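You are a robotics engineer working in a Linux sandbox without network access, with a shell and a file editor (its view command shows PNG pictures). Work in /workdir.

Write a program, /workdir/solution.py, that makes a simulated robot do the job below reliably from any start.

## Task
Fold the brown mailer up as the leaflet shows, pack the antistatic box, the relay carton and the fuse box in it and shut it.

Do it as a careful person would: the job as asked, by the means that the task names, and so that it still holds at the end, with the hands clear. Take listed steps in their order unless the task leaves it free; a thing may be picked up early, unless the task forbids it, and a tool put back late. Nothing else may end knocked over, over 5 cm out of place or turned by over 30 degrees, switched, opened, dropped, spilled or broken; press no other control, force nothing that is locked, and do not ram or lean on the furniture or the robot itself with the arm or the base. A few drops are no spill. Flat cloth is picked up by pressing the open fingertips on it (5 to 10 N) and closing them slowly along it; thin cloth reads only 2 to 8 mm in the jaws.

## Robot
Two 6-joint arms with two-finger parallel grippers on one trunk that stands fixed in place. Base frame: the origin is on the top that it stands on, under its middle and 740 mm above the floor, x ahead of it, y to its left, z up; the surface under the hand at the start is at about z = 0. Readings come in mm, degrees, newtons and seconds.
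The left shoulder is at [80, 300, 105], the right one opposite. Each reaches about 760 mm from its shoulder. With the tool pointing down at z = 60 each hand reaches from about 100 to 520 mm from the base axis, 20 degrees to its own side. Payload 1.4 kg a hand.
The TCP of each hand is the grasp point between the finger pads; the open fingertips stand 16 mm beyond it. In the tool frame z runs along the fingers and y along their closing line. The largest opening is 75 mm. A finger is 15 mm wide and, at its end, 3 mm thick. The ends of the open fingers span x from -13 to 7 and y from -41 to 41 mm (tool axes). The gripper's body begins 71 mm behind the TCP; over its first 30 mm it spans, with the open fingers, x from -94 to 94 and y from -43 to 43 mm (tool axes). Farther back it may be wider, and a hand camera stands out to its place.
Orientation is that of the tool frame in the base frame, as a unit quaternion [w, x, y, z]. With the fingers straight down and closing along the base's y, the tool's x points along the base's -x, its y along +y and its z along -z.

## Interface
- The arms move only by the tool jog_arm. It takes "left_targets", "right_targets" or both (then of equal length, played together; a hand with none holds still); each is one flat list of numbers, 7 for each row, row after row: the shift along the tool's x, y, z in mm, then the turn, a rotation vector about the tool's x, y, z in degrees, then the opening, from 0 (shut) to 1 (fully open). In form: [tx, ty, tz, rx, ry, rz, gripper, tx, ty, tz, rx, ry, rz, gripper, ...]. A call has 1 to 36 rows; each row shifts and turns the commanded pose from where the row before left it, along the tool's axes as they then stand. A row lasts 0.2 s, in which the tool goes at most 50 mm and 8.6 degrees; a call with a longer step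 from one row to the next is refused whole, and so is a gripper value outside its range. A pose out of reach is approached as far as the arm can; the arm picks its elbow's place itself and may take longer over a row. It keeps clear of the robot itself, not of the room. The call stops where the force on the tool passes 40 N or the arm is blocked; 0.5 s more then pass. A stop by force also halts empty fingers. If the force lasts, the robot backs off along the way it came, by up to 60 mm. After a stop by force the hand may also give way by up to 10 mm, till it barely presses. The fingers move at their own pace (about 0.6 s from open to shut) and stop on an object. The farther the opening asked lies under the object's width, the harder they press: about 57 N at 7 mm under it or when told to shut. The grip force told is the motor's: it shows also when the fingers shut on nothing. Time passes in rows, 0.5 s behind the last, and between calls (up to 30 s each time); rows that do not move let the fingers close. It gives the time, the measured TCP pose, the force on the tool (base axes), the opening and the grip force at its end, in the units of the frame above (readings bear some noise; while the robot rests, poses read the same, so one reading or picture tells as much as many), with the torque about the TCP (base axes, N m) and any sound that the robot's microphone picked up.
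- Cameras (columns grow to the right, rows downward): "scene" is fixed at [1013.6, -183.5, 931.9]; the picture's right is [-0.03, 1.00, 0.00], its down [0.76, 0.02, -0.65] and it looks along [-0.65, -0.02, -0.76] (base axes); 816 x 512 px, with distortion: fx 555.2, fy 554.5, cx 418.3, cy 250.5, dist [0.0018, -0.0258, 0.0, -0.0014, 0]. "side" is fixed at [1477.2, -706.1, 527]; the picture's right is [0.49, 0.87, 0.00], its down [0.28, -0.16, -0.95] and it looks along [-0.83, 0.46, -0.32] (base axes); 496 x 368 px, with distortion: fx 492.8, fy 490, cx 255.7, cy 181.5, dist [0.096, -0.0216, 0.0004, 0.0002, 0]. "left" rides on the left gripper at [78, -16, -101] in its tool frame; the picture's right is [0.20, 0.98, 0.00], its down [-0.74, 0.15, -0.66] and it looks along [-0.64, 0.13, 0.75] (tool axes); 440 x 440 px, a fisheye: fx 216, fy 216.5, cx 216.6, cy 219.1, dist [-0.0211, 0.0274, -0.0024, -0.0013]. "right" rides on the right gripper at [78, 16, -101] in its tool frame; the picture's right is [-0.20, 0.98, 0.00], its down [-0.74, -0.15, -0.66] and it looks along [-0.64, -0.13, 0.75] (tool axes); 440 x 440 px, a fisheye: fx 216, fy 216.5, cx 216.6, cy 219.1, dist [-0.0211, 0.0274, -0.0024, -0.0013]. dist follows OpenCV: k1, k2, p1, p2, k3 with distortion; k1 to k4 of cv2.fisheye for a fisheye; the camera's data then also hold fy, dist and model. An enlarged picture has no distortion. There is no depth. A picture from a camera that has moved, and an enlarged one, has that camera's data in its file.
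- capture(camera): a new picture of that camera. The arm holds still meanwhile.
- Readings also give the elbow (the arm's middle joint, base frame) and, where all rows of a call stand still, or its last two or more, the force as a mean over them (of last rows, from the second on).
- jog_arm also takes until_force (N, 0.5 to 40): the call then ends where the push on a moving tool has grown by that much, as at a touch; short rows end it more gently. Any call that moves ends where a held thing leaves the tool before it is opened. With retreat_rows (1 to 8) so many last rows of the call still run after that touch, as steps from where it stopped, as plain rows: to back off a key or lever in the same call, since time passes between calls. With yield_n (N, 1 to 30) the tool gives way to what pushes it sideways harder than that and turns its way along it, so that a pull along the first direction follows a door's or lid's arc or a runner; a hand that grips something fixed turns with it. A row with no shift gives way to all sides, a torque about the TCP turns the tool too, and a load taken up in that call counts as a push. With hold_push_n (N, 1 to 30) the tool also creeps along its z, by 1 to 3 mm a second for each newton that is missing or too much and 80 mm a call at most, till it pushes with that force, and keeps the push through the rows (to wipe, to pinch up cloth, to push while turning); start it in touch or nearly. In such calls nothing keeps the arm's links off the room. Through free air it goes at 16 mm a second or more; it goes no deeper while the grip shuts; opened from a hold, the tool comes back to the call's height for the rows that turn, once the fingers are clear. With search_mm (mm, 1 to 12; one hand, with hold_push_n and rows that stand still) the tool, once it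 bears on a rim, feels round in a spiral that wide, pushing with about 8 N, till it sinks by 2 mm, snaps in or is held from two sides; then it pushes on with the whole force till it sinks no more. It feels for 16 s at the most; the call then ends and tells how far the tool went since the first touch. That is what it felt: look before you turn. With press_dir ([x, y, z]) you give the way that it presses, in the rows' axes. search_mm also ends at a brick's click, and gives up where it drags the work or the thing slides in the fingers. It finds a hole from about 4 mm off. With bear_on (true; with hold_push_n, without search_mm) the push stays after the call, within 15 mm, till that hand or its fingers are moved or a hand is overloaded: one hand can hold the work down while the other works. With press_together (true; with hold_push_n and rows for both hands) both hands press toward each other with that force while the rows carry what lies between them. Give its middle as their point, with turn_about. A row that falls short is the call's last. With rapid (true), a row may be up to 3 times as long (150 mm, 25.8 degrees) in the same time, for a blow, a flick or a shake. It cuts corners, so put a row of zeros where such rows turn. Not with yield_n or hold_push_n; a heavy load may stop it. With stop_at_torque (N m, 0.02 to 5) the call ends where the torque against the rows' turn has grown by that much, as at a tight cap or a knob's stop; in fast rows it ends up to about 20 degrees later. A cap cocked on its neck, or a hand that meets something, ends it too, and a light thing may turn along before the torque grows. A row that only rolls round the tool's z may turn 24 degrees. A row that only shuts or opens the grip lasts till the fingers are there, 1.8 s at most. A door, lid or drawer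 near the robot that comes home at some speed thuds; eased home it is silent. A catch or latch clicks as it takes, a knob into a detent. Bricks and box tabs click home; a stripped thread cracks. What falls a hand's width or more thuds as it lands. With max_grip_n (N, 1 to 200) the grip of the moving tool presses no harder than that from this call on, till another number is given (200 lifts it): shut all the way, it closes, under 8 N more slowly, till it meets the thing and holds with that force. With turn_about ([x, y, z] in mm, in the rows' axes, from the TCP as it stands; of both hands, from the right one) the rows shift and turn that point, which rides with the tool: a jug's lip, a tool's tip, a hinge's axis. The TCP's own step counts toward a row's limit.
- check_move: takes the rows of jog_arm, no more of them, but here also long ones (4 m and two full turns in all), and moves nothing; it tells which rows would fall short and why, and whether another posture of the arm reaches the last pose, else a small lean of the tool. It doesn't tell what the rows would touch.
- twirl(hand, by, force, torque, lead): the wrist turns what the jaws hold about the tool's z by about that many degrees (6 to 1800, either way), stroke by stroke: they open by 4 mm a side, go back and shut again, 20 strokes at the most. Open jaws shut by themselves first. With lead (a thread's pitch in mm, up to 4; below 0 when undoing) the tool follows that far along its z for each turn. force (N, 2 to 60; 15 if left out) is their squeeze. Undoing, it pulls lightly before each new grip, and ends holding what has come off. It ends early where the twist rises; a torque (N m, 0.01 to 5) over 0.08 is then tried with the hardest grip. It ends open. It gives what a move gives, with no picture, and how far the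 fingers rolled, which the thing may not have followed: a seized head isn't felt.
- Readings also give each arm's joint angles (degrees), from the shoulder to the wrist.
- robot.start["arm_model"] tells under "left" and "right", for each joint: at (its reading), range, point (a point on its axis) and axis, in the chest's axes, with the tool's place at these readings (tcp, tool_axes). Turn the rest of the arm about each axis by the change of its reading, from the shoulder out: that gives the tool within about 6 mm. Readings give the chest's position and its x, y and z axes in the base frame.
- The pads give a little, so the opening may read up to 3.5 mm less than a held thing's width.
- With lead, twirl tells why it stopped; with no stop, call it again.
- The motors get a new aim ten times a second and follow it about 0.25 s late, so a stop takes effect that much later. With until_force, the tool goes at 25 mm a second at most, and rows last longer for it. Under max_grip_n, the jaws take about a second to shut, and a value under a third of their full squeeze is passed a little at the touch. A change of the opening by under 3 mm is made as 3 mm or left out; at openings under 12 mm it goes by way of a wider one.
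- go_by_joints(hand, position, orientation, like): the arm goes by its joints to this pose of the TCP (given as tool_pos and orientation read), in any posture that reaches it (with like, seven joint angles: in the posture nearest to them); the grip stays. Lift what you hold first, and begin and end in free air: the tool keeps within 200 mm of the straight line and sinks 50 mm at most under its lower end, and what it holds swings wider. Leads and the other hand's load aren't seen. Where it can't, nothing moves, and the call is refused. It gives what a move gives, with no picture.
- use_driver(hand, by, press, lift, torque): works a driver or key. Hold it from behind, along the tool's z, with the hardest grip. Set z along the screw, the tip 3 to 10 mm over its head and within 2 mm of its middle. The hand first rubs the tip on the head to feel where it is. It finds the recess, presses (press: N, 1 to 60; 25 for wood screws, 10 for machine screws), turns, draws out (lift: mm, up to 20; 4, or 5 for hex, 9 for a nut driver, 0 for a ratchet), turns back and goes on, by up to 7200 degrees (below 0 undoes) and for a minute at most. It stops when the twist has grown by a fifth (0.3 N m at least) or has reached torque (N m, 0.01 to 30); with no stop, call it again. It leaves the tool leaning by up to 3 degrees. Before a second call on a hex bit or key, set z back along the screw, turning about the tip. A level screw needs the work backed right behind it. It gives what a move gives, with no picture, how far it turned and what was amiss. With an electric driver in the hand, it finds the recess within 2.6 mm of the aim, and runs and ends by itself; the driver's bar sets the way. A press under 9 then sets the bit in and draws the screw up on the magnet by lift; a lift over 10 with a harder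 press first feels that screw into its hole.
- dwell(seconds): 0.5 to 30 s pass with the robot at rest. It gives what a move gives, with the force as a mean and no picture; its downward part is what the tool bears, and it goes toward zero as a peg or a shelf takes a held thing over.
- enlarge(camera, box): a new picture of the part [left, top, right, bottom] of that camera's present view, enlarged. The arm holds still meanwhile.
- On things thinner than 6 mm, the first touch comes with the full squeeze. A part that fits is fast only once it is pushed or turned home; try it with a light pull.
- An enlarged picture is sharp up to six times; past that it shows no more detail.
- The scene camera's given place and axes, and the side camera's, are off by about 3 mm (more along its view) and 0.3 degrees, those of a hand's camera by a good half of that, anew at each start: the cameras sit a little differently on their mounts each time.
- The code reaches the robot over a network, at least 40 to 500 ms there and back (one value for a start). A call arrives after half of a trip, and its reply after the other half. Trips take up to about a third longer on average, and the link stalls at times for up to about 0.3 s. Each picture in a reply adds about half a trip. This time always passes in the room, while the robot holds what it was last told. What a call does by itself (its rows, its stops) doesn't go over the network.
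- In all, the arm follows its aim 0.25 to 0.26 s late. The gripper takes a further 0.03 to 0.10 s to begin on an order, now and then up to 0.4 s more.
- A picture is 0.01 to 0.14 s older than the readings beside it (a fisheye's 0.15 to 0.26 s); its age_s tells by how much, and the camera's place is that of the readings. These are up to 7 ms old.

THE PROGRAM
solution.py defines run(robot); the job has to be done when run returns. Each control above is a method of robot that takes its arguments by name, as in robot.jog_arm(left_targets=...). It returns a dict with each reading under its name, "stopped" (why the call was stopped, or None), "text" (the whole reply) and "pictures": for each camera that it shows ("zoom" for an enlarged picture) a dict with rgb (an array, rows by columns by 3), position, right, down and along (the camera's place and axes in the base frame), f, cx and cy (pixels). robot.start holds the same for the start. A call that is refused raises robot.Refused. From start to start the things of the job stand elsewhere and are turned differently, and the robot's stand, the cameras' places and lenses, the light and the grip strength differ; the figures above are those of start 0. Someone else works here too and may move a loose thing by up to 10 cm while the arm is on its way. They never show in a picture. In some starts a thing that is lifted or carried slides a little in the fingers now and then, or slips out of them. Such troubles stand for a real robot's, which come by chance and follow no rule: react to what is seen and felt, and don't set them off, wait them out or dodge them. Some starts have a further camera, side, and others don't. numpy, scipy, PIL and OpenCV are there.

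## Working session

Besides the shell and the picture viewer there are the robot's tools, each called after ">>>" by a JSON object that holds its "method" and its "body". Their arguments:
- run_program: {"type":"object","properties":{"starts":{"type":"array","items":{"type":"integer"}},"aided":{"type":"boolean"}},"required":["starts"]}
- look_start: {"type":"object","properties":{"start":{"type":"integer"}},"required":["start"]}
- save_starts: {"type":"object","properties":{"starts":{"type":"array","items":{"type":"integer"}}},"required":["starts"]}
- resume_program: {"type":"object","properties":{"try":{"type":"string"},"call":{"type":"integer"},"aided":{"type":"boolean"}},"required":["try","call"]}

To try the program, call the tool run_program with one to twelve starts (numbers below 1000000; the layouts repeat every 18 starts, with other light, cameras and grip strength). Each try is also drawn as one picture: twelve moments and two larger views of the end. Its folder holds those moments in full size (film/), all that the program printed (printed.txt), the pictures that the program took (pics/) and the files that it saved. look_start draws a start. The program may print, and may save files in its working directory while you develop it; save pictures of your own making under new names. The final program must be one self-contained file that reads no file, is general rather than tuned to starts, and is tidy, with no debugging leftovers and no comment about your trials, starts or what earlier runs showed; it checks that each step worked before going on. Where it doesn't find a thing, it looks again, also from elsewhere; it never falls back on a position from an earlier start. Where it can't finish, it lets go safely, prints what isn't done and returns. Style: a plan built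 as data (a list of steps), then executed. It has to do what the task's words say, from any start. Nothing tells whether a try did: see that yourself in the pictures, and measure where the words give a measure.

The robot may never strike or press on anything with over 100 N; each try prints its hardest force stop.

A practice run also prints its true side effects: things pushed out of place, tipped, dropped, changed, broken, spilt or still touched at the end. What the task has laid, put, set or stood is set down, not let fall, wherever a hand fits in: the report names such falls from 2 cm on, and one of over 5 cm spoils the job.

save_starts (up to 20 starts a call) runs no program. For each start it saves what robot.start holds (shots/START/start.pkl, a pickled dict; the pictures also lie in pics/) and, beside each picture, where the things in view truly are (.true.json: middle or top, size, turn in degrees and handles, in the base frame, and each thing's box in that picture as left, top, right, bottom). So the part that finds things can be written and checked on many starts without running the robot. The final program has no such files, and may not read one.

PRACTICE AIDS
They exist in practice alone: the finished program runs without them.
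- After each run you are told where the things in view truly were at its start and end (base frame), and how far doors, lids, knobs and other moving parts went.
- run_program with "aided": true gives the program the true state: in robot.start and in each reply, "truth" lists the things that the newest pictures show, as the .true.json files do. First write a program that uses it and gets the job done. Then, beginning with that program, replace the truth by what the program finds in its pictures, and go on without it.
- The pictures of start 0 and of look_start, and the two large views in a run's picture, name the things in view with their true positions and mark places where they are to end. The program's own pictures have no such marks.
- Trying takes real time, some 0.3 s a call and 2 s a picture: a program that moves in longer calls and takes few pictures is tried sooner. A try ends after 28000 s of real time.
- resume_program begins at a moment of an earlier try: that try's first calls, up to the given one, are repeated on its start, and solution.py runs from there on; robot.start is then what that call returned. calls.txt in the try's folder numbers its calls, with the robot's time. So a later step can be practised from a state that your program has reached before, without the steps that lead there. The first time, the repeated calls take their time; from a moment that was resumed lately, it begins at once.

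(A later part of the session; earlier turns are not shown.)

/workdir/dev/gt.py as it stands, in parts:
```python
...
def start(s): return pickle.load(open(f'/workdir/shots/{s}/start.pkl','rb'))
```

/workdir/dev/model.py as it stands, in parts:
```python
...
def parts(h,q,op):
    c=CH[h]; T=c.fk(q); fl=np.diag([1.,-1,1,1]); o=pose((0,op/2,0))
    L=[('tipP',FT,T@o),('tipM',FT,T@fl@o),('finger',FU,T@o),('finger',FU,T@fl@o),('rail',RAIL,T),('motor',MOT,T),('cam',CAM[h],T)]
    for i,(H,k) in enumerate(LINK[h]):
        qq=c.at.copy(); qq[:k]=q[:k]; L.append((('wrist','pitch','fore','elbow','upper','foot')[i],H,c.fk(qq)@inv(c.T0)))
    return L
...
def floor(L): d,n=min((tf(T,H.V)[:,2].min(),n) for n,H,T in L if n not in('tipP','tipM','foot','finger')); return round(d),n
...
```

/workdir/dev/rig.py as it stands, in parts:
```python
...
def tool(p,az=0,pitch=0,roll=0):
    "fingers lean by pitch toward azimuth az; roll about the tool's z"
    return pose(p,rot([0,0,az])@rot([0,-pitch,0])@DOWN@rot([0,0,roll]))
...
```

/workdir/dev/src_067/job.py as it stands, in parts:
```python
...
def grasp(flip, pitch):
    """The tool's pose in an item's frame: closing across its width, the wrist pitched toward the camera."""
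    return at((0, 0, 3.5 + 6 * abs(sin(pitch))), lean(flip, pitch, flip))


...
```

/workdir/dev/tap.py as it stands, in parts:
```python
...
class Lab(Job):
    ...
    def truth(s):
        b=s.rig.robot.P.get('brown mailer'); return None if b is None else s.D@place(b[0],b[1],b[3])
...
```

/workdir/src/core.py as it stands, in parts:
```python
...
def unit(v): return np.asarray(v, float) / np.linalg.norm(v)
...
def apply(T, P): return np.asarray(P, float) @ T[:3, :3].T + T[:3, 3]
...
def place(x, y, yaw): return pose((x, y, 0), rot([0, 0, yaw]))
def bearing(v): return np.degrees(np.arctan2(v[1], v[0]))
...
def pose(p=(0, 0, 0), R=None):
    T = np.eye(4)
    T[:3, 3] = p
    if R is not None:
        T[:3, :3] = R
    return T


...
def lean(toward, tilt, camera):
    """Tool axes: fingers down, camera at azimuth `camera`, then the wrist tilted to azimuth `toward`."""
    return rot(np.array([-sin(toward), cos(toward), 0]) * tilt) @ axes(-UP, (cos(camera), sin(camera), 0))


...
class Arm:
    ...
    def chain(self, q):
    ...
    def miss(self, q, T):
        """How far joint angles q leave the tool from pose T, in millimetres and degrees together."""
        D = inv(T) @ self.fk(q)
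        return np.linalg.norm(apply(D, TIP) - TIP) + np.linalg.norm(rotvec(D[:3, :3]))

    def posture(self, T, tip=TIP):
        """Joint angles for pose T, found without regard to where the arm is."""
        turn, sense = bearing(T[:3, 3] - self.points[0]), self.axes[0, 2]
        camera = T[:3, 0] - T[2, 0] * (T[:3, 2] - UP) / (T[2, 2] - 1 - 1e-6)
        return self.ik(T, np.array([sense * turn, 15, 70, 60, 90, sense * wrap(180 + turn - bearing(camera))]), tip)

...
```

```bash
cd /workdir; cut -c1-220 runs/067_start45/out.txt | head -50; cat dev/sim.py | head -90
```

```text
 calib 11 sightings le ri sc le ri sc le ri sc sc si  rms 0.39 L [-0.4  0.3 -0.2  0.3 -1.2 -1. ] R [-0.8 -0.2  0.1 -0.4 -1.2  1.8] M-true (-0.4,-0.7,-0.2)
  spot antis left 14 542,-207,9,-95,0 (0.9,2.7,0.1)
  spot relay left 14 662,-416,9,52,0 (-0.8,-4.3,0.6)
  spot fuse  False False
  spot fuse  right 3 406,-393,9,75,0 (0.5,-0.9,-13.4)
#0 set the things aside c23 t=28
  spot antis right 1 542,-207,9,-95,0 (2.2,-2.3,-0.1)
  spot relay right 1 662,-416,9,52,0 (-1.2,-8.3,-0.6)
  NOTE c52 stopped in row 6 (right hand): the force on the tool passed its limit at 40 N (the readings are from after the stop); the commanded pose is now the measured one
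#1 slide the blank in front of the robot c55 t=79
   . slide [ 90 -75   3] [-210   15    3] [  8.6 -13.3   0. ] [ 6.8 -2.8  0. ] z [np.float64(4.0), np.float64(3.0)] c58 N11/7  (-146.6,-11.7,-33.0)
   . slide [ 90 -75   3] [-210   15    3] [-3.5 -2.9  0. ] [6.1 4.  0. ] z [np.float64(4.0), np.float64(3.0)] c59 N12/8  (-157.2,-13.1,-35.0)
   . slide [ 90 -75   3] [-210   15    3] [-3.3 -2.5  0. ] [6.  2.7 0. ] z [np.float64(4.0), np.float64(3.0)] c60 N11/10  (-157.2,-13.1,-35.0)
 look4 0.90 t=99 M=(398,-65,97) moved(-5.9,-12.2,-2.5) err(0.5,-2.1,0.7)
#2 measure it there c67 t=99
 calib 28 sightings le ri sc le ri sc le ri sc sc si le ri sc le ri sc le ri sc le ri sc le ri sc sc si  rms 0.51 L [-0.9  0.1  0.6  0.3 -1.4 -1.8] R [-0.7 -0.3  0.4 -0.5 -1.7  1.6] M-true (1.9,0.5,0.5)
#3 pry up a lid wing c89 t=119
   . pry down c96 r(-133,207,6) e(-1,1,0) o66.6 g0 F-99.8,207.0,6.7/-166.4,207.8,4.7 N1/19  (-0.0,-0.0,0.0)
   . pry shut c97 r(-133,206,6) e(-0,-0,0) o56.9 g11 F-104.4,205.8,6.5/-161.3,206.4,4.7 N1/21  (3.0,-0.3,0.0)
   . pry 12 c98 r(-131,205,11) e(1,-1,-0) o56.7 g10 F-103.5,205.1,6.7/-159.4,205.6,16.2 N1/18 W+=12 (3.0,-0.3,0.0)
   . pry 62 c99 r(-115,209,27) e(3,3,-6) o54.9 g10 F-100.7,208.7,3.5/-129.1,208.4,50.5 N2/17 W+=62 (3.0,-0.3,0.0)
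 look6 0.91 t=161 M=(396,-63,96) moved(1.2,-2.0,-0.1) err(-0.8,-1.8,-0.1) W+=30[28]
#4 raise the back wall c107 t=161
   . pinch c116 l(112,198,25) e(-0,-0,2) o2.1 g57 N1/18 W+=54 (0.7,0.8,0.1)
   . roll 45 c117 l(122,150,100) e(3,1,-5) o2.1 g57 N3/17 B=30 L=14 W+=34 (2.3,-3.4,-0.9)
   . roll 90 c118 l(128,72,130) e(4,7,-4) o2.1 g57 N4/18 B=30 L=14 W+=6 (2.3,-3.4,-0.9)
   . roll 135 c119 l(126,-18,103) e(3,6,5) o2.1 g57 N5/19 B=30 L=14 W+=-8 (2.4,-2.4,-0.9)
   . roll 170 c120 l(124,-52,59) e(2,9,23) o2.1 g57 N11/19 BE-=-7 B=30 L=14 BE+=-7 W+=-20 (1.2,-4.3,-1.9)
   . press c121 l(124,-58,45) e(2,4,9) o2.3 g57 N19/17 BE-=-27 B=30 L=14 BE+=-27 W+=-21 (1.2,-4.3,-0.9)
   . press c122 l(125,-58,37) e(3,4,2) o2.3 g57 N20/18 BE-=-42 B=30 L=14 BE+=-42 W+=-22 (1.3,-3.3,-0.9)
   . press c123 l(126,-59,27) e(4,3,-9) o2.3 g57 N21/17 BE-=-74 B=30 L=14 BE+=-74 W+=-24 (1.5,-1.3,-0.9)
   . back 120 10 c125 l(129,-8,119) e(5,-2,8) o2.1 g57 N5/17 BE-=-38 O-=3 B=30 L=14 BE+=-39 W+=-4 (9.4,-2.1,-0.9)
   . back 100 0 c126 l(129,44,139) e(5,-0,8) o2.1 g57 N8/17 BE-=-38 B=30 BE+=-39 W+=0 (9.4,-2.1,-0.9)
   . back 90 -20 c127 l(127,88,136) e(4,7,5) o2.1 g57 N4/18 BE-=-40 B=30 L=-12 BE+=-39 W+=16 (8.7,1.0,0.1)
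   . back 90 -40 c128 l(125,113,134) e(3,14,8) o2.1 g57 N8/19 BE-=-40 t-=4 B=77 L=-22 BE+=-39 W+=25 (7.8,2.1,1.1)
   . back 90 -60 c129 l(119,132,122) e(2,19,6) o2.1 g57 N6/17 BE-=-40 t-=4 B=77 L=-44 BE+=-39 W+=40 (6.2,5.2,2.1)
   . back 85 -30 c130 l(124,110,129) e(2,8,3) o2.1 g57 N2/17 BE-=-39 B=83 L=-27 BE+=-39 W+=22 (6.3,6.2,2.1)
 look7 0.87 t=231 M=(390,-58,98) moved(5.3,6.0,1.9) err(-1.0,-0.2,-0.2) B=83[83] L=-19[-19] BE+=-38[-39] W+=8[6] BE-=-39[-39]
#5 draw the mailer near c139 t=231
   . slide [140   0   3] [-140    0    3] [-1.3  0.8  0. ] [-9.9  0.5  0. ] z [np.float64(2.0), np.float64(4.0)] c142 N8/9  (36.7,84.2,-4.8)
   . slide [140   0   3] [-140    0    3] [ 1.6 -0.9  0. ] [ 1.8 -0.2  0. ] z [np.float64(2.0), np.float64(4.0)] c143 N9/10  (38.7,91.0,-5.8)
 look8 0.83 t=254 M=(296,-33,92) moved(0.1,-2.5,1.5) err(0.2,-1.7,-0.7)
#6 pry up the front wall c149 t=254
   . pry down c153 r(59,-105,1) e(0,-1,0) o74.9 g0 F59.0,-142.7,-0.5/59.6,-67.9,2.5 N0/20  (-0.2,1.7,0.7)
   . pry shut c154 r(59,-103,1) e(0,1,0) o68.6 g10 F58.9,-137.8,-0.8/59.4,-69.2,2.5 N1/20  (-0.2,0.7,0.7)
   . pry down c162 r(58,-109,1) e(-0,-2,0) o72.8 g0 F58.0,-145.5,-0.4/57.9,-72.8,2.3 N1/23  (-0.2,1.7,0.7)
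   . pry shut c163 r(58,-106,1) e(0,2,0) o63.2 g8 F58.2,-137.4,-0.9/58.1,-74.3,2.2 N0/20  (-0.2,0.7,0.7)
   . pry 12 c164 r(57,-104,8) e(-1,1,0) o62.9 g7 F57.4,-135.2,12.8/57.3,-73.0,3.3 N1/20 F=11 (-0.2,0.7,0.7)
   . pry 37 c165 r(57,-97,21) e(-1,3,0) o62.9 g7 F57.3,-123.1,38.6/56.9,-70.5,4.1 N1/22 F=36 (-0.2,0.7,0.7)
 look9 0.82 t=300 M=(296,-33,92) moved(-0.1,-0.5,-0.1) err(0.1,-2.1,0.2) F=13[12]
"""offline: perfect arms and perfect sight; reports clearances with the detailed hull model"""
import sys,time,copy; sys.path[:0]=['/workdir/src']; sys.path.append('/workdir/dev')
from plan import *; import gt, model
np.set_printoptions(suppress=True,precision=1,linewidth=200)
OLD=lambda A:{k.replace('front ear','fear').replace('back ear','bear'):v for k,v in A.items()}
LOW=[]
class Fake:
    class Refused(Exception): pass
    def __init__(s,n): s.start=gt.start(n); s.t=0; s.width=2
    def jog_arm(s,**kw):
        r=dict(stopped=None,text='')
        for h in HANDS:
            if h+'_targets' in kw:
                R=np.reshape(kw[h+'_targets'],(-1,7)); n=len(R)
                if np.linalg.norm(R[:,:3],axis=1).max()>50 or np.linalg.norm(R[:,3:6],axis=1).max()>8.6: print('  ROW TOO LONG',np.linalg.norm(R[:,:3],axis=1).max(),np.linalg.norm(R[:,3:6],axis=1).max())
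            a=s.job.rig.arm[h]; q=a.goal-a.offset; T=a.fk(q); x,y,z,w=Rotation.from_matrix(T[:3,:3]).as_quat()
            r.update({h+'_tool_pos':list(T[:3,3]),h+'_orientation':[w,x,y,z],h+'_joint angles':list(np.insert(q,2,0)),h+'_opening':max(a.grip,s.width),h+'_finger_force':14})
        s.t+=0.2*n+0.6; return r
class Sim(Job):
    def __init__(s,n,report=True,jitter=0):
        f=Fake(n); f.job=s; Job.__init__(s,f); s.n=n; s.packing=False; s.report=report; s.trace={h:[] for h in HANDS}; s.count=0; s.tag=''; s.jit=jitter
        for h in HANDS:
            def row(q,bend,grip,a=s.rig.arm[h],h=h): s.trace[h].append((q,grip)); return Arm.row(a,q,bend,grip)
            s.rig.arm[h].row=row
        s.rig.move=s.move; s.eyes.capture=lambda c:s.v; s.eyes.enlarge=lambda *a:None; s.eyes.calibrate=lambda v,M:s.M
        s.v=s.eyes.view('scene',f.start['pictures']['scene']); s.T=gt.truth(n)
    def spot(s,item,views,z=0,near=None):
        if item.T is None: x,y,z,a=s.T[item.name]; item.T=place(x+s.jit*np.random.randn(),y+s.jit*np.random.randn(),a)
        return True
    def side(s,h): Job.side(s,h); s.locks[h.side]=2
    def pick(s,item,*a): s.rig.robot.width=item.size[1]; Job.pick(s,item,*a)
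    def put(s,*a): Job.put(s,*a); s.rig.robot.width=2
    def measure(s,views,expected): s.angles.update(expected); return True
    def look(s,expected=None): s.angles.update(expected or {}); Job.look(s,expected)
    def note(s,tag,*a):
        s.tag=tag; w=tag.split(); k=a[0].side if a else ''
        if w[0]=='tuck': s.angles['tuck']=min(57,int(w[1]))
        if w[0]=='start': s.angles['wing'+k]=35
        if w[0]=='pinch' and s.stage==2: s.angles['lid']=-15
        if w[0]=='wing': s.angles['wing'+k]=min(90,int(w[1])+30)
        if w[0]=='front' and w[1]!='ear': s.angles['front']=min(90,int(w[1])+5)
        if w[1:2]==['ear']: s.angles[w[0]+' ear'+k]=min(77,int(w[2])+10)
        if w[0]=='back' and w[1]!='ear': s.angles.update(back=int(w[1]),lid=int(w[2]))
        if w[0]=='lid' and len(w)>1: s.angles['lid']=int(w[1])
        if w[0]=='wall': s.angles['front']=90
        if w[0]=='raise' and not is_rolled(s.angles,'-' if k=='+' else '+'): s.angles['front']=68
        if w[0]=='raise': s.angles['outer'+k]=50
        if w[0]=='in': s.rig.robot.width=8.5
        if w[0]=='again': s.angles.update({'outer'+k:90,'top'+k:80,'inner'+k:100})
    def move(s,**kw):
        for h in HANDS: s.trace[h].clear()
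        Rig.move(s.rig,**kw); s.count+=1
        if not s.report or s.M is None: return
        A=s.rig.arm; n=max(map(len,s.trace.values())); I=sorted({*range(0,n,2),n-1}); P={h:{i:model.parts(h,*(s.trace[h][i] if s.trace[h] else (A[h].goal,A[h].grip))) for i in I} for h in HANDS}
        for h in HANDS:
            if h not in kw: continue
            LOW.extend((s.stage,*p,s.count) for i in I for nm,H,T in P[h][i] if nm not in('foot','upper') for p in model.tf(T,H.P) if p[2]<27 and s.stage>=0 and not s.packing)
            free=any(not w.straight for w in kw[h]); o=[]; other=P['left' if h=='right' else 'right']; shape=OLD(s.angles)
            for name,fn,lim in(('card',lambda i:model.card(P[h][i],s.M,shape,skip=('tipP','tipM')),8 if free else 0),('floor',lambda i:model.floor(P[h][i]),10),('own',lambda i:model.own(P[h][i]),25),('other',lambda i:model.gap(P[h][i],other[i]+model.MAST),22)):
                v,i=min((fn(i),i) for i in I)
                if v[0]<lim: o.append(f'{name}{v}@{i+1}/{n}')
            w=kw[h][-1]
            if w.T is not None:
                F=A[h].fk(A[h].goal); e=np.linalg.norm(rotvec((inv(w.T)@F)[:3,:3])); d=np.linalg.norm(apply(F,w.tip)-apply(w.T,w.tip))
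                if e>5 or d>1.5: o.append(f'off {e:.0f}deg {d:.0f}mm q={A[h].goal.round()}')
            if o: print(f'  [{s.count} {s.tag}]',h[0],'FREE' if free else '',' '.join(o).replace("'",''))
import job as JOB
FB=JOB.find_blank
def play(n,first=0,last=99,report=True,jitter=0):
    JOB.find_blank=FB; j=Sim(n,report and first==0,jitter); j.survey(); P=make_plan(j); JOB.find_blank=lambda v:(None,0)
    for i,st in enumerate(P[:last+1]):
        j.report=report and i>=first; j.rig.robot.width=60 if st.act is pry else 2; j.tag=''; j.packing=st.name.startswith('pack')
        if j.report: print(i,st.name,f't={j.rig.robot.t:.0f}')
        carry_out(j,st)
    return j
if __name__=='__main__': play(*map(int,sys.argv[1:]))
```

View /workdir/runs/067_start45/film.png

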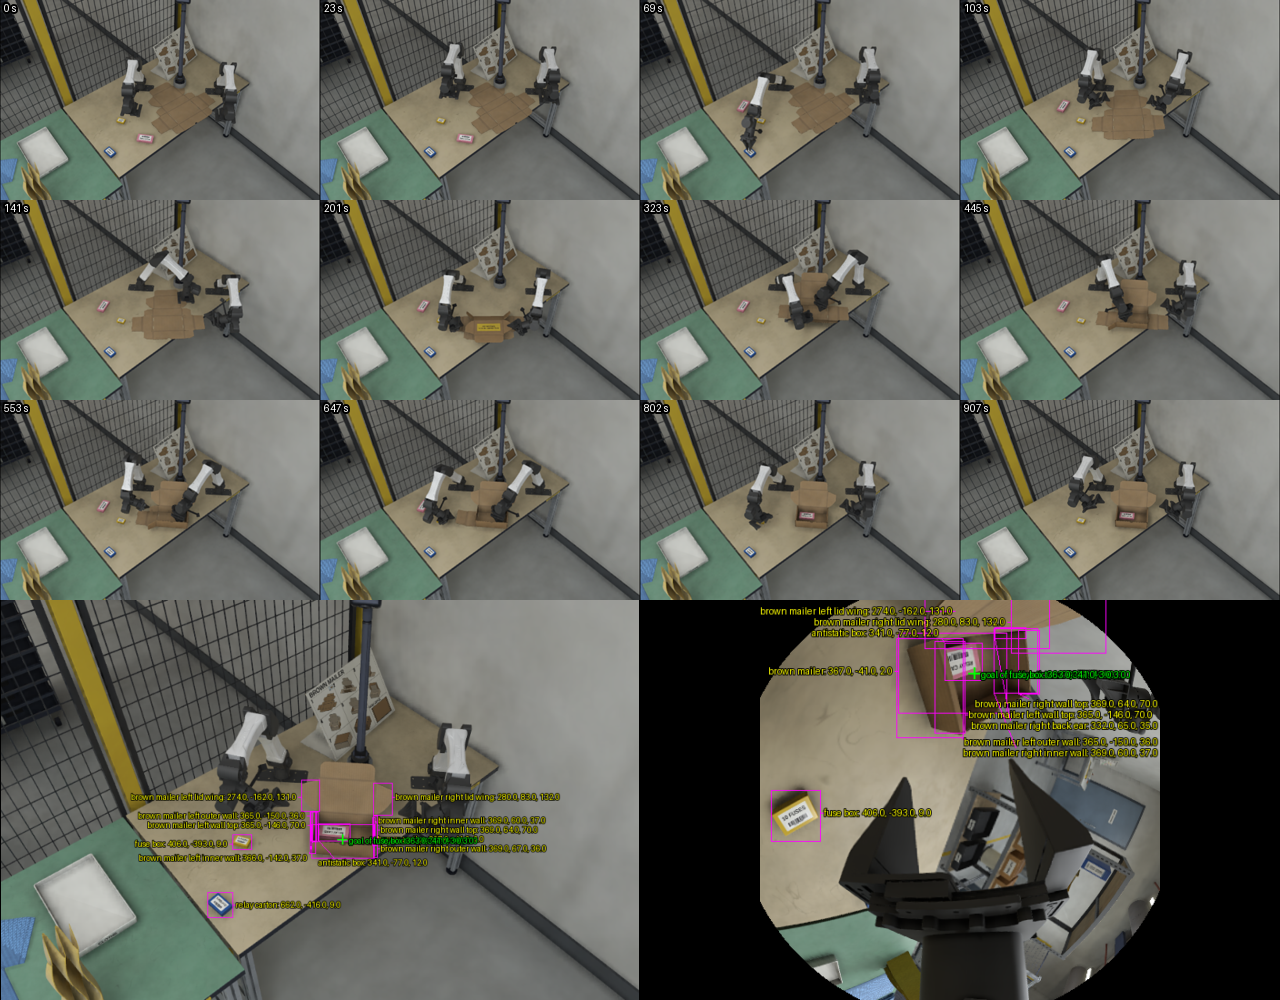

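```bash
cd /workdir; sed -n '/^#20 /,$p' runs/067_start45/out.txt | cut -c1-200 | head -24; sed -n '44,58p' runs/067_start45/calls.txt | cut -c1-260; ls runs/067_start45 | head -30
```

```text
#20 pack the relay carton c451 t=763
  spot relay right 1 662,-416,9,52,0 (-2.7,-2.8,-5.0)
  spot relay right 1 662,-416,9,52,0 (-6.0,-8.1,-0.9)
  NOTE c466 stopped in row 6 (right hand): the force on the tool passed its limit at 40 N (the readings are from after the stop); the commanded pose is now the measured one
 look26 0.83 t=796 M=(371,-40,89) moved(-0.2,0.2,-0.1) err(-0.4,-4.5,-0.3)
  spot relay right 1 662,-416,9,52,0 (-2.3,-3.5,-4.9)
  spot relay right 1 662,-416,9,52,0 (-4.9,-7.7,-1.9)
 look29 0.83 t=820 M=(370,-40,89) moved(-0.2,0.4,0.1) err(-0.6,-4.1,-0.3)
  spot relay right 1 662,-416,9,52,0 (-2.3,-4.4,-2.8)
  spot relay right 1 662,-416,9,52,0 (-4.2,-8.0,-1.1)
 look32 0.81 t=850 M=(370,-40,89) moved(0.2,0.1,-0.0) err(-0.4,-4.0,-0.3)
  spot relay right 1 662,-416,9,52,0 (-3.0,-4.0,-2.4)
  spot relay right 1 662,-416,9,52,0 (-4.1,-7.8,-1.3)
 look35 0.82 t=878 M=(370,-40,89) moved(0.0,0.1,0.0) err(-0.4,-3.9,-0.3)
  spot relay right 1 662,-416,9,52,0 (-3.0,-3.0,-4.9)
  spot relay right 1 662,-416,9,52,0 (-4.1,-8.3,-1.7)
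 look38 0.83 t=906 M=(370,-39,89) moved(0.3,-0.0,-0.0) err(-0.1,-3.9,-0.3)
FAILED pack the relay carton
44 63.1 s jog_arm
45 64.2 s jog_arm
46 65.2 s jog_arm
47 66.2 s jog_arm
48 66.4 s capture
49 67.8 s jog_arm
50 68.8 s jog_arm
51 71.5 s jog_arm
52 73.2 s jog_arm
53 76.9 s jog_arm
54 77.9 s jog_arm
55 79.2 s jog_arm
56 82.5 s jog_arm
57 84.5 s jog_arm
58 89.9 s jog_arm
calls.txt
film
film.png
look01.pkl
look02.pkl
look03.pkl
look04.pkl
look05.pkl
look06.pkl
look07.pkl
look08.pkl
look09.pkl
look10.pkl
look11.pkl
look12.pkl
look13.pkl
look14.pkl
look15.pkl
look16.pkl
look17.pkl
look18.pkl
look19.pkl
look20.pkl
look21.pkl
look22.pkl
look23.pkl
look24.pkl
look25.pkl
look26.pkl
look27.pkl
```

```bash
cd /workdir; export OMP_NUM_THREADS=1 OPENBLAS_NUM_THREADS=1; cat > dev/t60.py <<'E'
import sys; sys.path[:0]=['/workdir/src','/workdir/dev']
from plan import *; import gt, model
np.set_printoptions(suppress=True,precision=1,linewidth=200)
s=gt.start(9); a=Arm('right',s['arm_model']['right'],s)
print(a.points, a.limits, a.tool[:3,3])
out=unit(np.array([662,-416,0])-a.points[0]*(1,1,0))
for r,z in ((0,18),(45,3),(45,40)):
  for tilt in (35,45,55,65):
    for cam in (0,180):
      T=at(np.array([662,-416,z])+r*out,lean(bearing(-out),tilt,bearing(-out)+cam)); q=a.posture(T)
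      F,P,A=a.chain(q); x=apply(F,TIP); J=np.vstack([np.cross(A,x-P).T/1000,A.T])
      print(r,z,tilt,cam,q,round(a.miss(q,T),1),'N per Nm',np.linalg.norm(np.linalg.inv(J.T)[:3],axis=0),model.floor(model.parts('right',q,30)))
for n in range(18):
    T=gt.truth(n); print(n,[(k[:4],round(float(np.hypot(v[0]-80,v[1]+300)))) for k,v in T.items() if 'mailer' not in k])
E
python3 dev/t60.py
```

```text
[[  60.  -300.    64.1]
 [  80.  -299.8  105. ]
 [ 198.6 -299.   340.9]
 [ 450.3 -297.2  357.6]
 [ 487.3 -296.9  282.3]
 [ 446.7 -297.   248.3]] [[-148.  173.]
 [ -88.  118.]
 [   2.  175.]
 [ -88.   88.]
 [   2.  178.]
 [-118.  118.]] [ 398.4 -296.2  118.9]
0 18 35 0 [-10.9  61.6  36.9  46.5  90.   -0. ] 0.0 N per Nm [ 1.8  9.6 19.3 10.1  1.1  1.5] (52, 'cam')
0 18 35 180 [   1.3   74.1   20.8   69.4  120.1 -116. ] 58.1 N per Nm [ 1.8 30.9 63.2 32.5  0.5  2.1] (32, 'rail')
0 18 45 0 [-10.9  48.2  67.   19.9  90.   -0. ] 0.0 N per Nm [1.9 4.7 8.7 5.  1.4 1.4] (26, 'cam')
0 18 45 180 [   1.9   60.8   50.9   45.5  123.  -116. ] 58.3 N per Nm [ 1.9  6.3 12.2  6.8  0.7  2.1] (16, 'rail')
0 18 55 0 [-10.9  42.1  84.7  -1.8  90.   -0. ] 0.0 N per Nm [2.  4.  6.7 4.2 1.7 1.2] (0, 'cam')
0 18 55 180 [   2.5   56.    64.4   29.7  125.7 -116. ] 58.9 N per Nm [1.9 4.9 9.1 5.4 1.  2.1] (1, 'rail')
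0 18 65 0 [-10.9  40.1  97.3 -22.4  90.   -0. ] 0.0 N per Nm [2.1 3.8 5.8 4.  1.9 0.9] (-25, 'cam')
0 18 65 180 [   3.    53.8   73.7   15.6  128.2 -116. ] 59.7 N per Nm [2.  4.4 7.8 4.9 1.2 2. ] (-13, 'rail')
45 3 35 0 [-10.9  77.9  10.   54.6  90.   -0. ] 20.3 N per Nm [  1.8  57.1 116.9  59.8   1.1   1.4] (26, 'cam')
45 3 35 180 [  -0.    74.2   25.6   60.4  117.9 -116. ] 85.8 N per Nm [ 1.8 18.4 37.5 19.4  0.6  1.9] (9, 'rail')
45 3 45 0 [-10.9  63.8  41.2  30.   90.   -0. ] 0.0 N per Nm [ 1.8  8.2 16.3  8.6  1.3  1.3] (11, 'cam')
45 3 45 180 [   0.5   83.5    9.    62.7  120.6 -116. ] 66.3 N per Nm [ 1.8 45.7 93.5 47.8  0.7  1.9] (0, 'rail')
45 3 55 0 [-10.9  53.8  67.    4.2  90.   -0. ] 0.0 N per Nm [1.9 4.7 8.7 4.9 1.5 1.1] (-15, 'cam')
45 3 55 180 [   1.2   71.8   36.7   40.5  124.  -116. ] 59.6 N per Nm [ 1.8  9.7 19.5 10.3  0.9  1.8] (-13, 'rail')
45 3 65 0 [-10.9  50.4  81.9 -17.3  90.   -0. ] 0.0 N per Nm [2.  4.1 6.9 4.3 1.8 0.8] (-40, 'cam')
45 3 65 180 [   1.6   66.1   53.1   22.4  126.2 -116. ] 60.3 N per Nm [ 1.8  6.  11.5  6.4  1.1  1.8] (-27, 'rail')
45 40 35 0 [-10.9  77.    4.   61.   90.   -0. ] 30.5 N per Nm [ 1.8 22.3 45.6 23.4  1.1  1.4] (58, 'cam')
45 40 35 180 [  -0.    71.2   24.    64.6  117.9 -116. ] 91.2 N per Nm [ 1.8 21.3 43.5 22.4  0.6  1.9] (42, 'rail')
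45 40 45 0 [-10.9  65.1  30.1  39.7  90.   -0. ] 0.0 N per Nm [ 1.8 13.4 27.2 14.1  1.3  1.3] (48, 'cam')
45 40 45 180 [   0.    82.2    4.    64.3  118.2 -116. ] 59.4 N per Nm [ 1.8 22.4 45.7 23.4  0.9  1.8] (35, 'rail')
45 40 55 0 [-10.9  51.3  62.9  10.8  90.   -0. ] 0.0 N per Nm [1.9 5.  9.3 5.2 1.5 1.1] (22, 'cam')
45 40 55 180 [   1.2   71.5   29.    48.5  124.  -116. ] 59.6 N per Nm [ 1.8 14.5 29.3 15.3  0.9  1.8] (24, 'rail')
45 40 65 0 [-10.9  46.7  79.6 -11.3  90.   -0. ] 0.0 N per Nm [2.  4.1 7.1 4.3 1.8 0.8] (-3, 'cam')
45 40 65 180 [   1.6   63.2   50.1   28.3  126.2 -116. ] 60.3 N per Nm [ 1.8  6.4 12.5  6.9  1.1  1.8] (10, 'rail')
0 [('anti', 504), ('rela', 475), ('fuse', 372)]
1 [('anti', 224), ('rela', 268), ('fuse', 392)]
2 [('anti', 313), ('rela', 185), ('fuse', 316)]
3 [('anti', 318), ('rela', 253), ('fuse', 364)]
4 [('anti', 496), ('rela', 268), ('fuse', 447)]
5 [('anti', 416), ('rela', 521), ('fuse', 380)]
6 [('anti', 169), ('rela', 278), ('fuse', 264)]
7 [('anti', 337), ('rela', 333), ('fuse', 227)]
8 [('anti', 499), ('rela', 268), ('fuse', 404)]
9 [('anti', 471), ('rela', 593), ('fuse', 339)]
10 [('anti', 238), ('rela', 422), ('fuse', 385)]
11 [('anti', 186), ('rela', 466), ('fuse', 533)]
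12 [('anti', 292), ('rela', 285), ('fuse', 346)]
13 [('anti', 236), ('rela', 506), ('fuse', 342)]
14 [('anti', 253), ('rela', 432), ('fuse', 217)]
15 [('anti', 281), ('rela', 264), ('fuse', 201)]
16 [('anti', 396), ('rela', 332), ('fuse', 444)]
17 [('anti', 285), ('rela', 393), ('fuse', 267)]
```

```bash
cd /workdir; export OMP_NUM_THREADS=1 OPENBLAS_NUM_THREADS=1; cat > dev/t61.py <<'E'
import sys; sys.path[:0]=['/workdir/src','/workdir/dev']
from plan import *; import gt, model
np.set_printoptions(suppress=True,precision=1,linewidth=200)
s=gt.start(9); a=Arm('right',s['arm_model']['right'],s)
for skew in (0,-15,-25,-32):
  for pitch in (35,40,45):
    for off in (0,-12):
      T=place(662,-416,52)@pose((off,0,0))@place(0,0,skew)@grasp(180,pitch)
      o=[]
      for z in (0,24,45):
        U=pose(z*UP)@T; q=a.posture(U); o.append(f'z{z} q3={q[2]:.0f} miss={a.miss(q,U):.0f}')
      print(skew,pitch,off,o,a.posture(T),model.floor(model.parts('right',a.posture(T),75)))
for n in (9,27,45):
    try: print(gt.truth(n))
    except Exception as e: print(e)
E
python3 dev/t61.py; grep -h "spot relay" runs/*_start27/out.txt | head -5
```

```text
0 35 0 ['z0 q3=4 miss=38', 'z24 q3=4 miss=43', 'z45 q3=4 miss=48'] [-16.8  79.4   4.   77.8  57.9 -62.8] (26, 'cam')
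0 35 -12 ['z0 q3=4 miss=36', 'z24 q3=4 miss=41', 'z45 q3=4 miss=46'] [-17.9  79.3   4.   78.8  57.6 -64.2] (27, 'cam')
0 40 0 ['z0 q3=4 miss=31', 'z24 q3=4 miss=36', 'z45 q3=4 miss=41'] [-18.1  80.    4.   76.1  53.  -62.8] (16, 'cam')
0 40 -12 ['z0 q3=4 miss=29', 'z24 q3=4 miss=34', 'z45 q3=4 miss=39'] [-19.3  79.8   4.   77.3  52.7 -64.3] (17, 'cam')
0 45 0 ['z0 q3=9 miss=22', 'z24 q3=4 miss=29', 'z45 q3=4 miss=34'] [-19.5  78.1   9.2  71.3  48.1 -62.5] (7, 'cam')
0 45 -12 ['z0 q3=10 miss=20', 'z24 q3=4 miss=28', 'z45 q3=4 miss=32'] [-20.6  77.6   9.9  72.1  47.8 -64. ] (8, 'cam')
-15 35 0 ['z0 q3=7 miss=19', 'z24 q3=4 miss=25', 'z45 q3=4 miss=30'] [-15.9  77.9   6.7  70.4  62.9 -46.6] (32, 'cam')
-15 35 -12 ['z0 q3=7 miss=16', 'z24 q3=4 miss=22', 'z45 q3=4 miss=27'] [-17.1  77.5   7.2  71.1  62.4 -47.9] (33, 'cam')
-15 40 0 ['z0 q3=4 miss=9', 'z24 q3=5 miss=14', 'z45 q3=4 miss=19'] [-17.1  79.6   4.1  69.   58.7 -46.2] (24, 'cam')
-15 40 -12 ['z0 q3=21 miss=5', 'z24 q3=6 miss=11', 'z45 q3=4 miss=16'] [-18.3  71.1  21.2  61.1  58.2 -47.5] (25, 'cam')
-15 45 0 ['z0 q3=27 miss=0', 'z24 q3=14 miss=1', 'z45 q3=6 miss=7'] [-18.4  68.8  27.4  54.1  54.4 -45.7] (16, 'cam')
-15 45 -12 ['z0 q3=32 miss=0', 'z24 q3=14 miss=0', 'z45 q3=8 miss=4'] [-19.5  66.5  32.   52.6  53.8 -46.9] (16, 'cam')
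-25 35 0 ['z0 q3=5 miss=9', 'z24 q3=6 miss=14', 'z45 q3=4 miss=20'] [-15.1  78.7   4.8  68.1  67.4 -36.3] (36, 'cam')
-25 35 -12 ['z0 q3=21 miss=5', 'z24 q3=6 miss=11', 'z45 q3=4 miss=17'] [-16.3  70.6  21.   60.4  66.9 -37.4] (37, 'cam')
-25 40 0 ['z0 q3=32 miss=0', 'z24 q3=14 miss=0', 'z45 q3=7 miss=5'] [-16.2  65.9  31.9  50.8  63.9 -35.7] (28, 'cam')
-25 40 -12 ['z0 q3=36 miss=0', 'z24 q3=26 miss=0', 'z45 q3=14 miss=1'] [-17.3  63.5  36.4  49.1  63.3 -36.8] (28, 'cam')
-25 45 0 ['z0 q3=48 miss=0', 'z24 q3=43 miss=0', 'z45 q3=37 miss=0'] [-17.2  58.5  48.5  37.4  60.5 -34.5] (16, 'cam')
-25 45 -12 ['z0 q3=51 miss=0', 'z24 q3=46 miss=0', 'z45 q3=40 miss=0'] [-18.4  57.2  50.9  36.9  59.8 -35.7] (16, 'cam')
-32 35 0 ['z0 q3=14 miss=1', 'z24 q3=6 miss=8', 'z45 q3=4 miss=14'] [-14.5  74.2  13.8  61.4  71.1 -29.2] (39, 'cam')
-32 35 -12 ['z0 q3=22 miss=0', 'z24 q3=19 miss=3', 'z45 q3=4 miss=11'] [-15.6  70.1  21.9  58.4  70.5 -30.4] (40, 'cam')
-32 40 0 ['z0 q3=43 miss=0', 'z24 q3=36 miss=0', 'z45 q3=25 miss=0'] [-15.4  60.6  42.5  42.5  68.2 -28.5] (28, 'cam')
-32 40 -12 ['z0 q3=46 miss=0', 'z24 q3=40 miss=0', 'z45 q3=31 miss=0'] [-16.5  58.9  45.8  41.4  67.5 -29.6] (28, 'cam')
-32 45 0 ['z0 q3=56 miss=0', 'z24 q3=52 miss=0', 'z45 q3=47 miss=0'] [-16.3  54.7  56.1  30.3  65.3 -27.4] (16, 'cam')
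-32 45 -12 ['z0 q3=58 miss=0', 'z24 q3=54 miss=0', 'z45 q3=50 miss=0'] [-17.5  53.5  58.3  29.8  64.5 -28.5] (16, 'cam')
{'brown mailer': (282.0, 44.0, 2.0, 131.0), 'antistatic box': (542.0, -207.0, 9.0, -95.0), 'relay carton': (662.0, -416.0, 9.0, 52.0), 'fuse box': (406.0, -393.0, 9.0, 75.0)}
{}
{}
  spot relay left 11 662,-416,9,52,0 (-0.5,3.1,0.8)
  spot relay right 1 662,-416,9,52,0 (-3.0,-6.9,-0.2)
```

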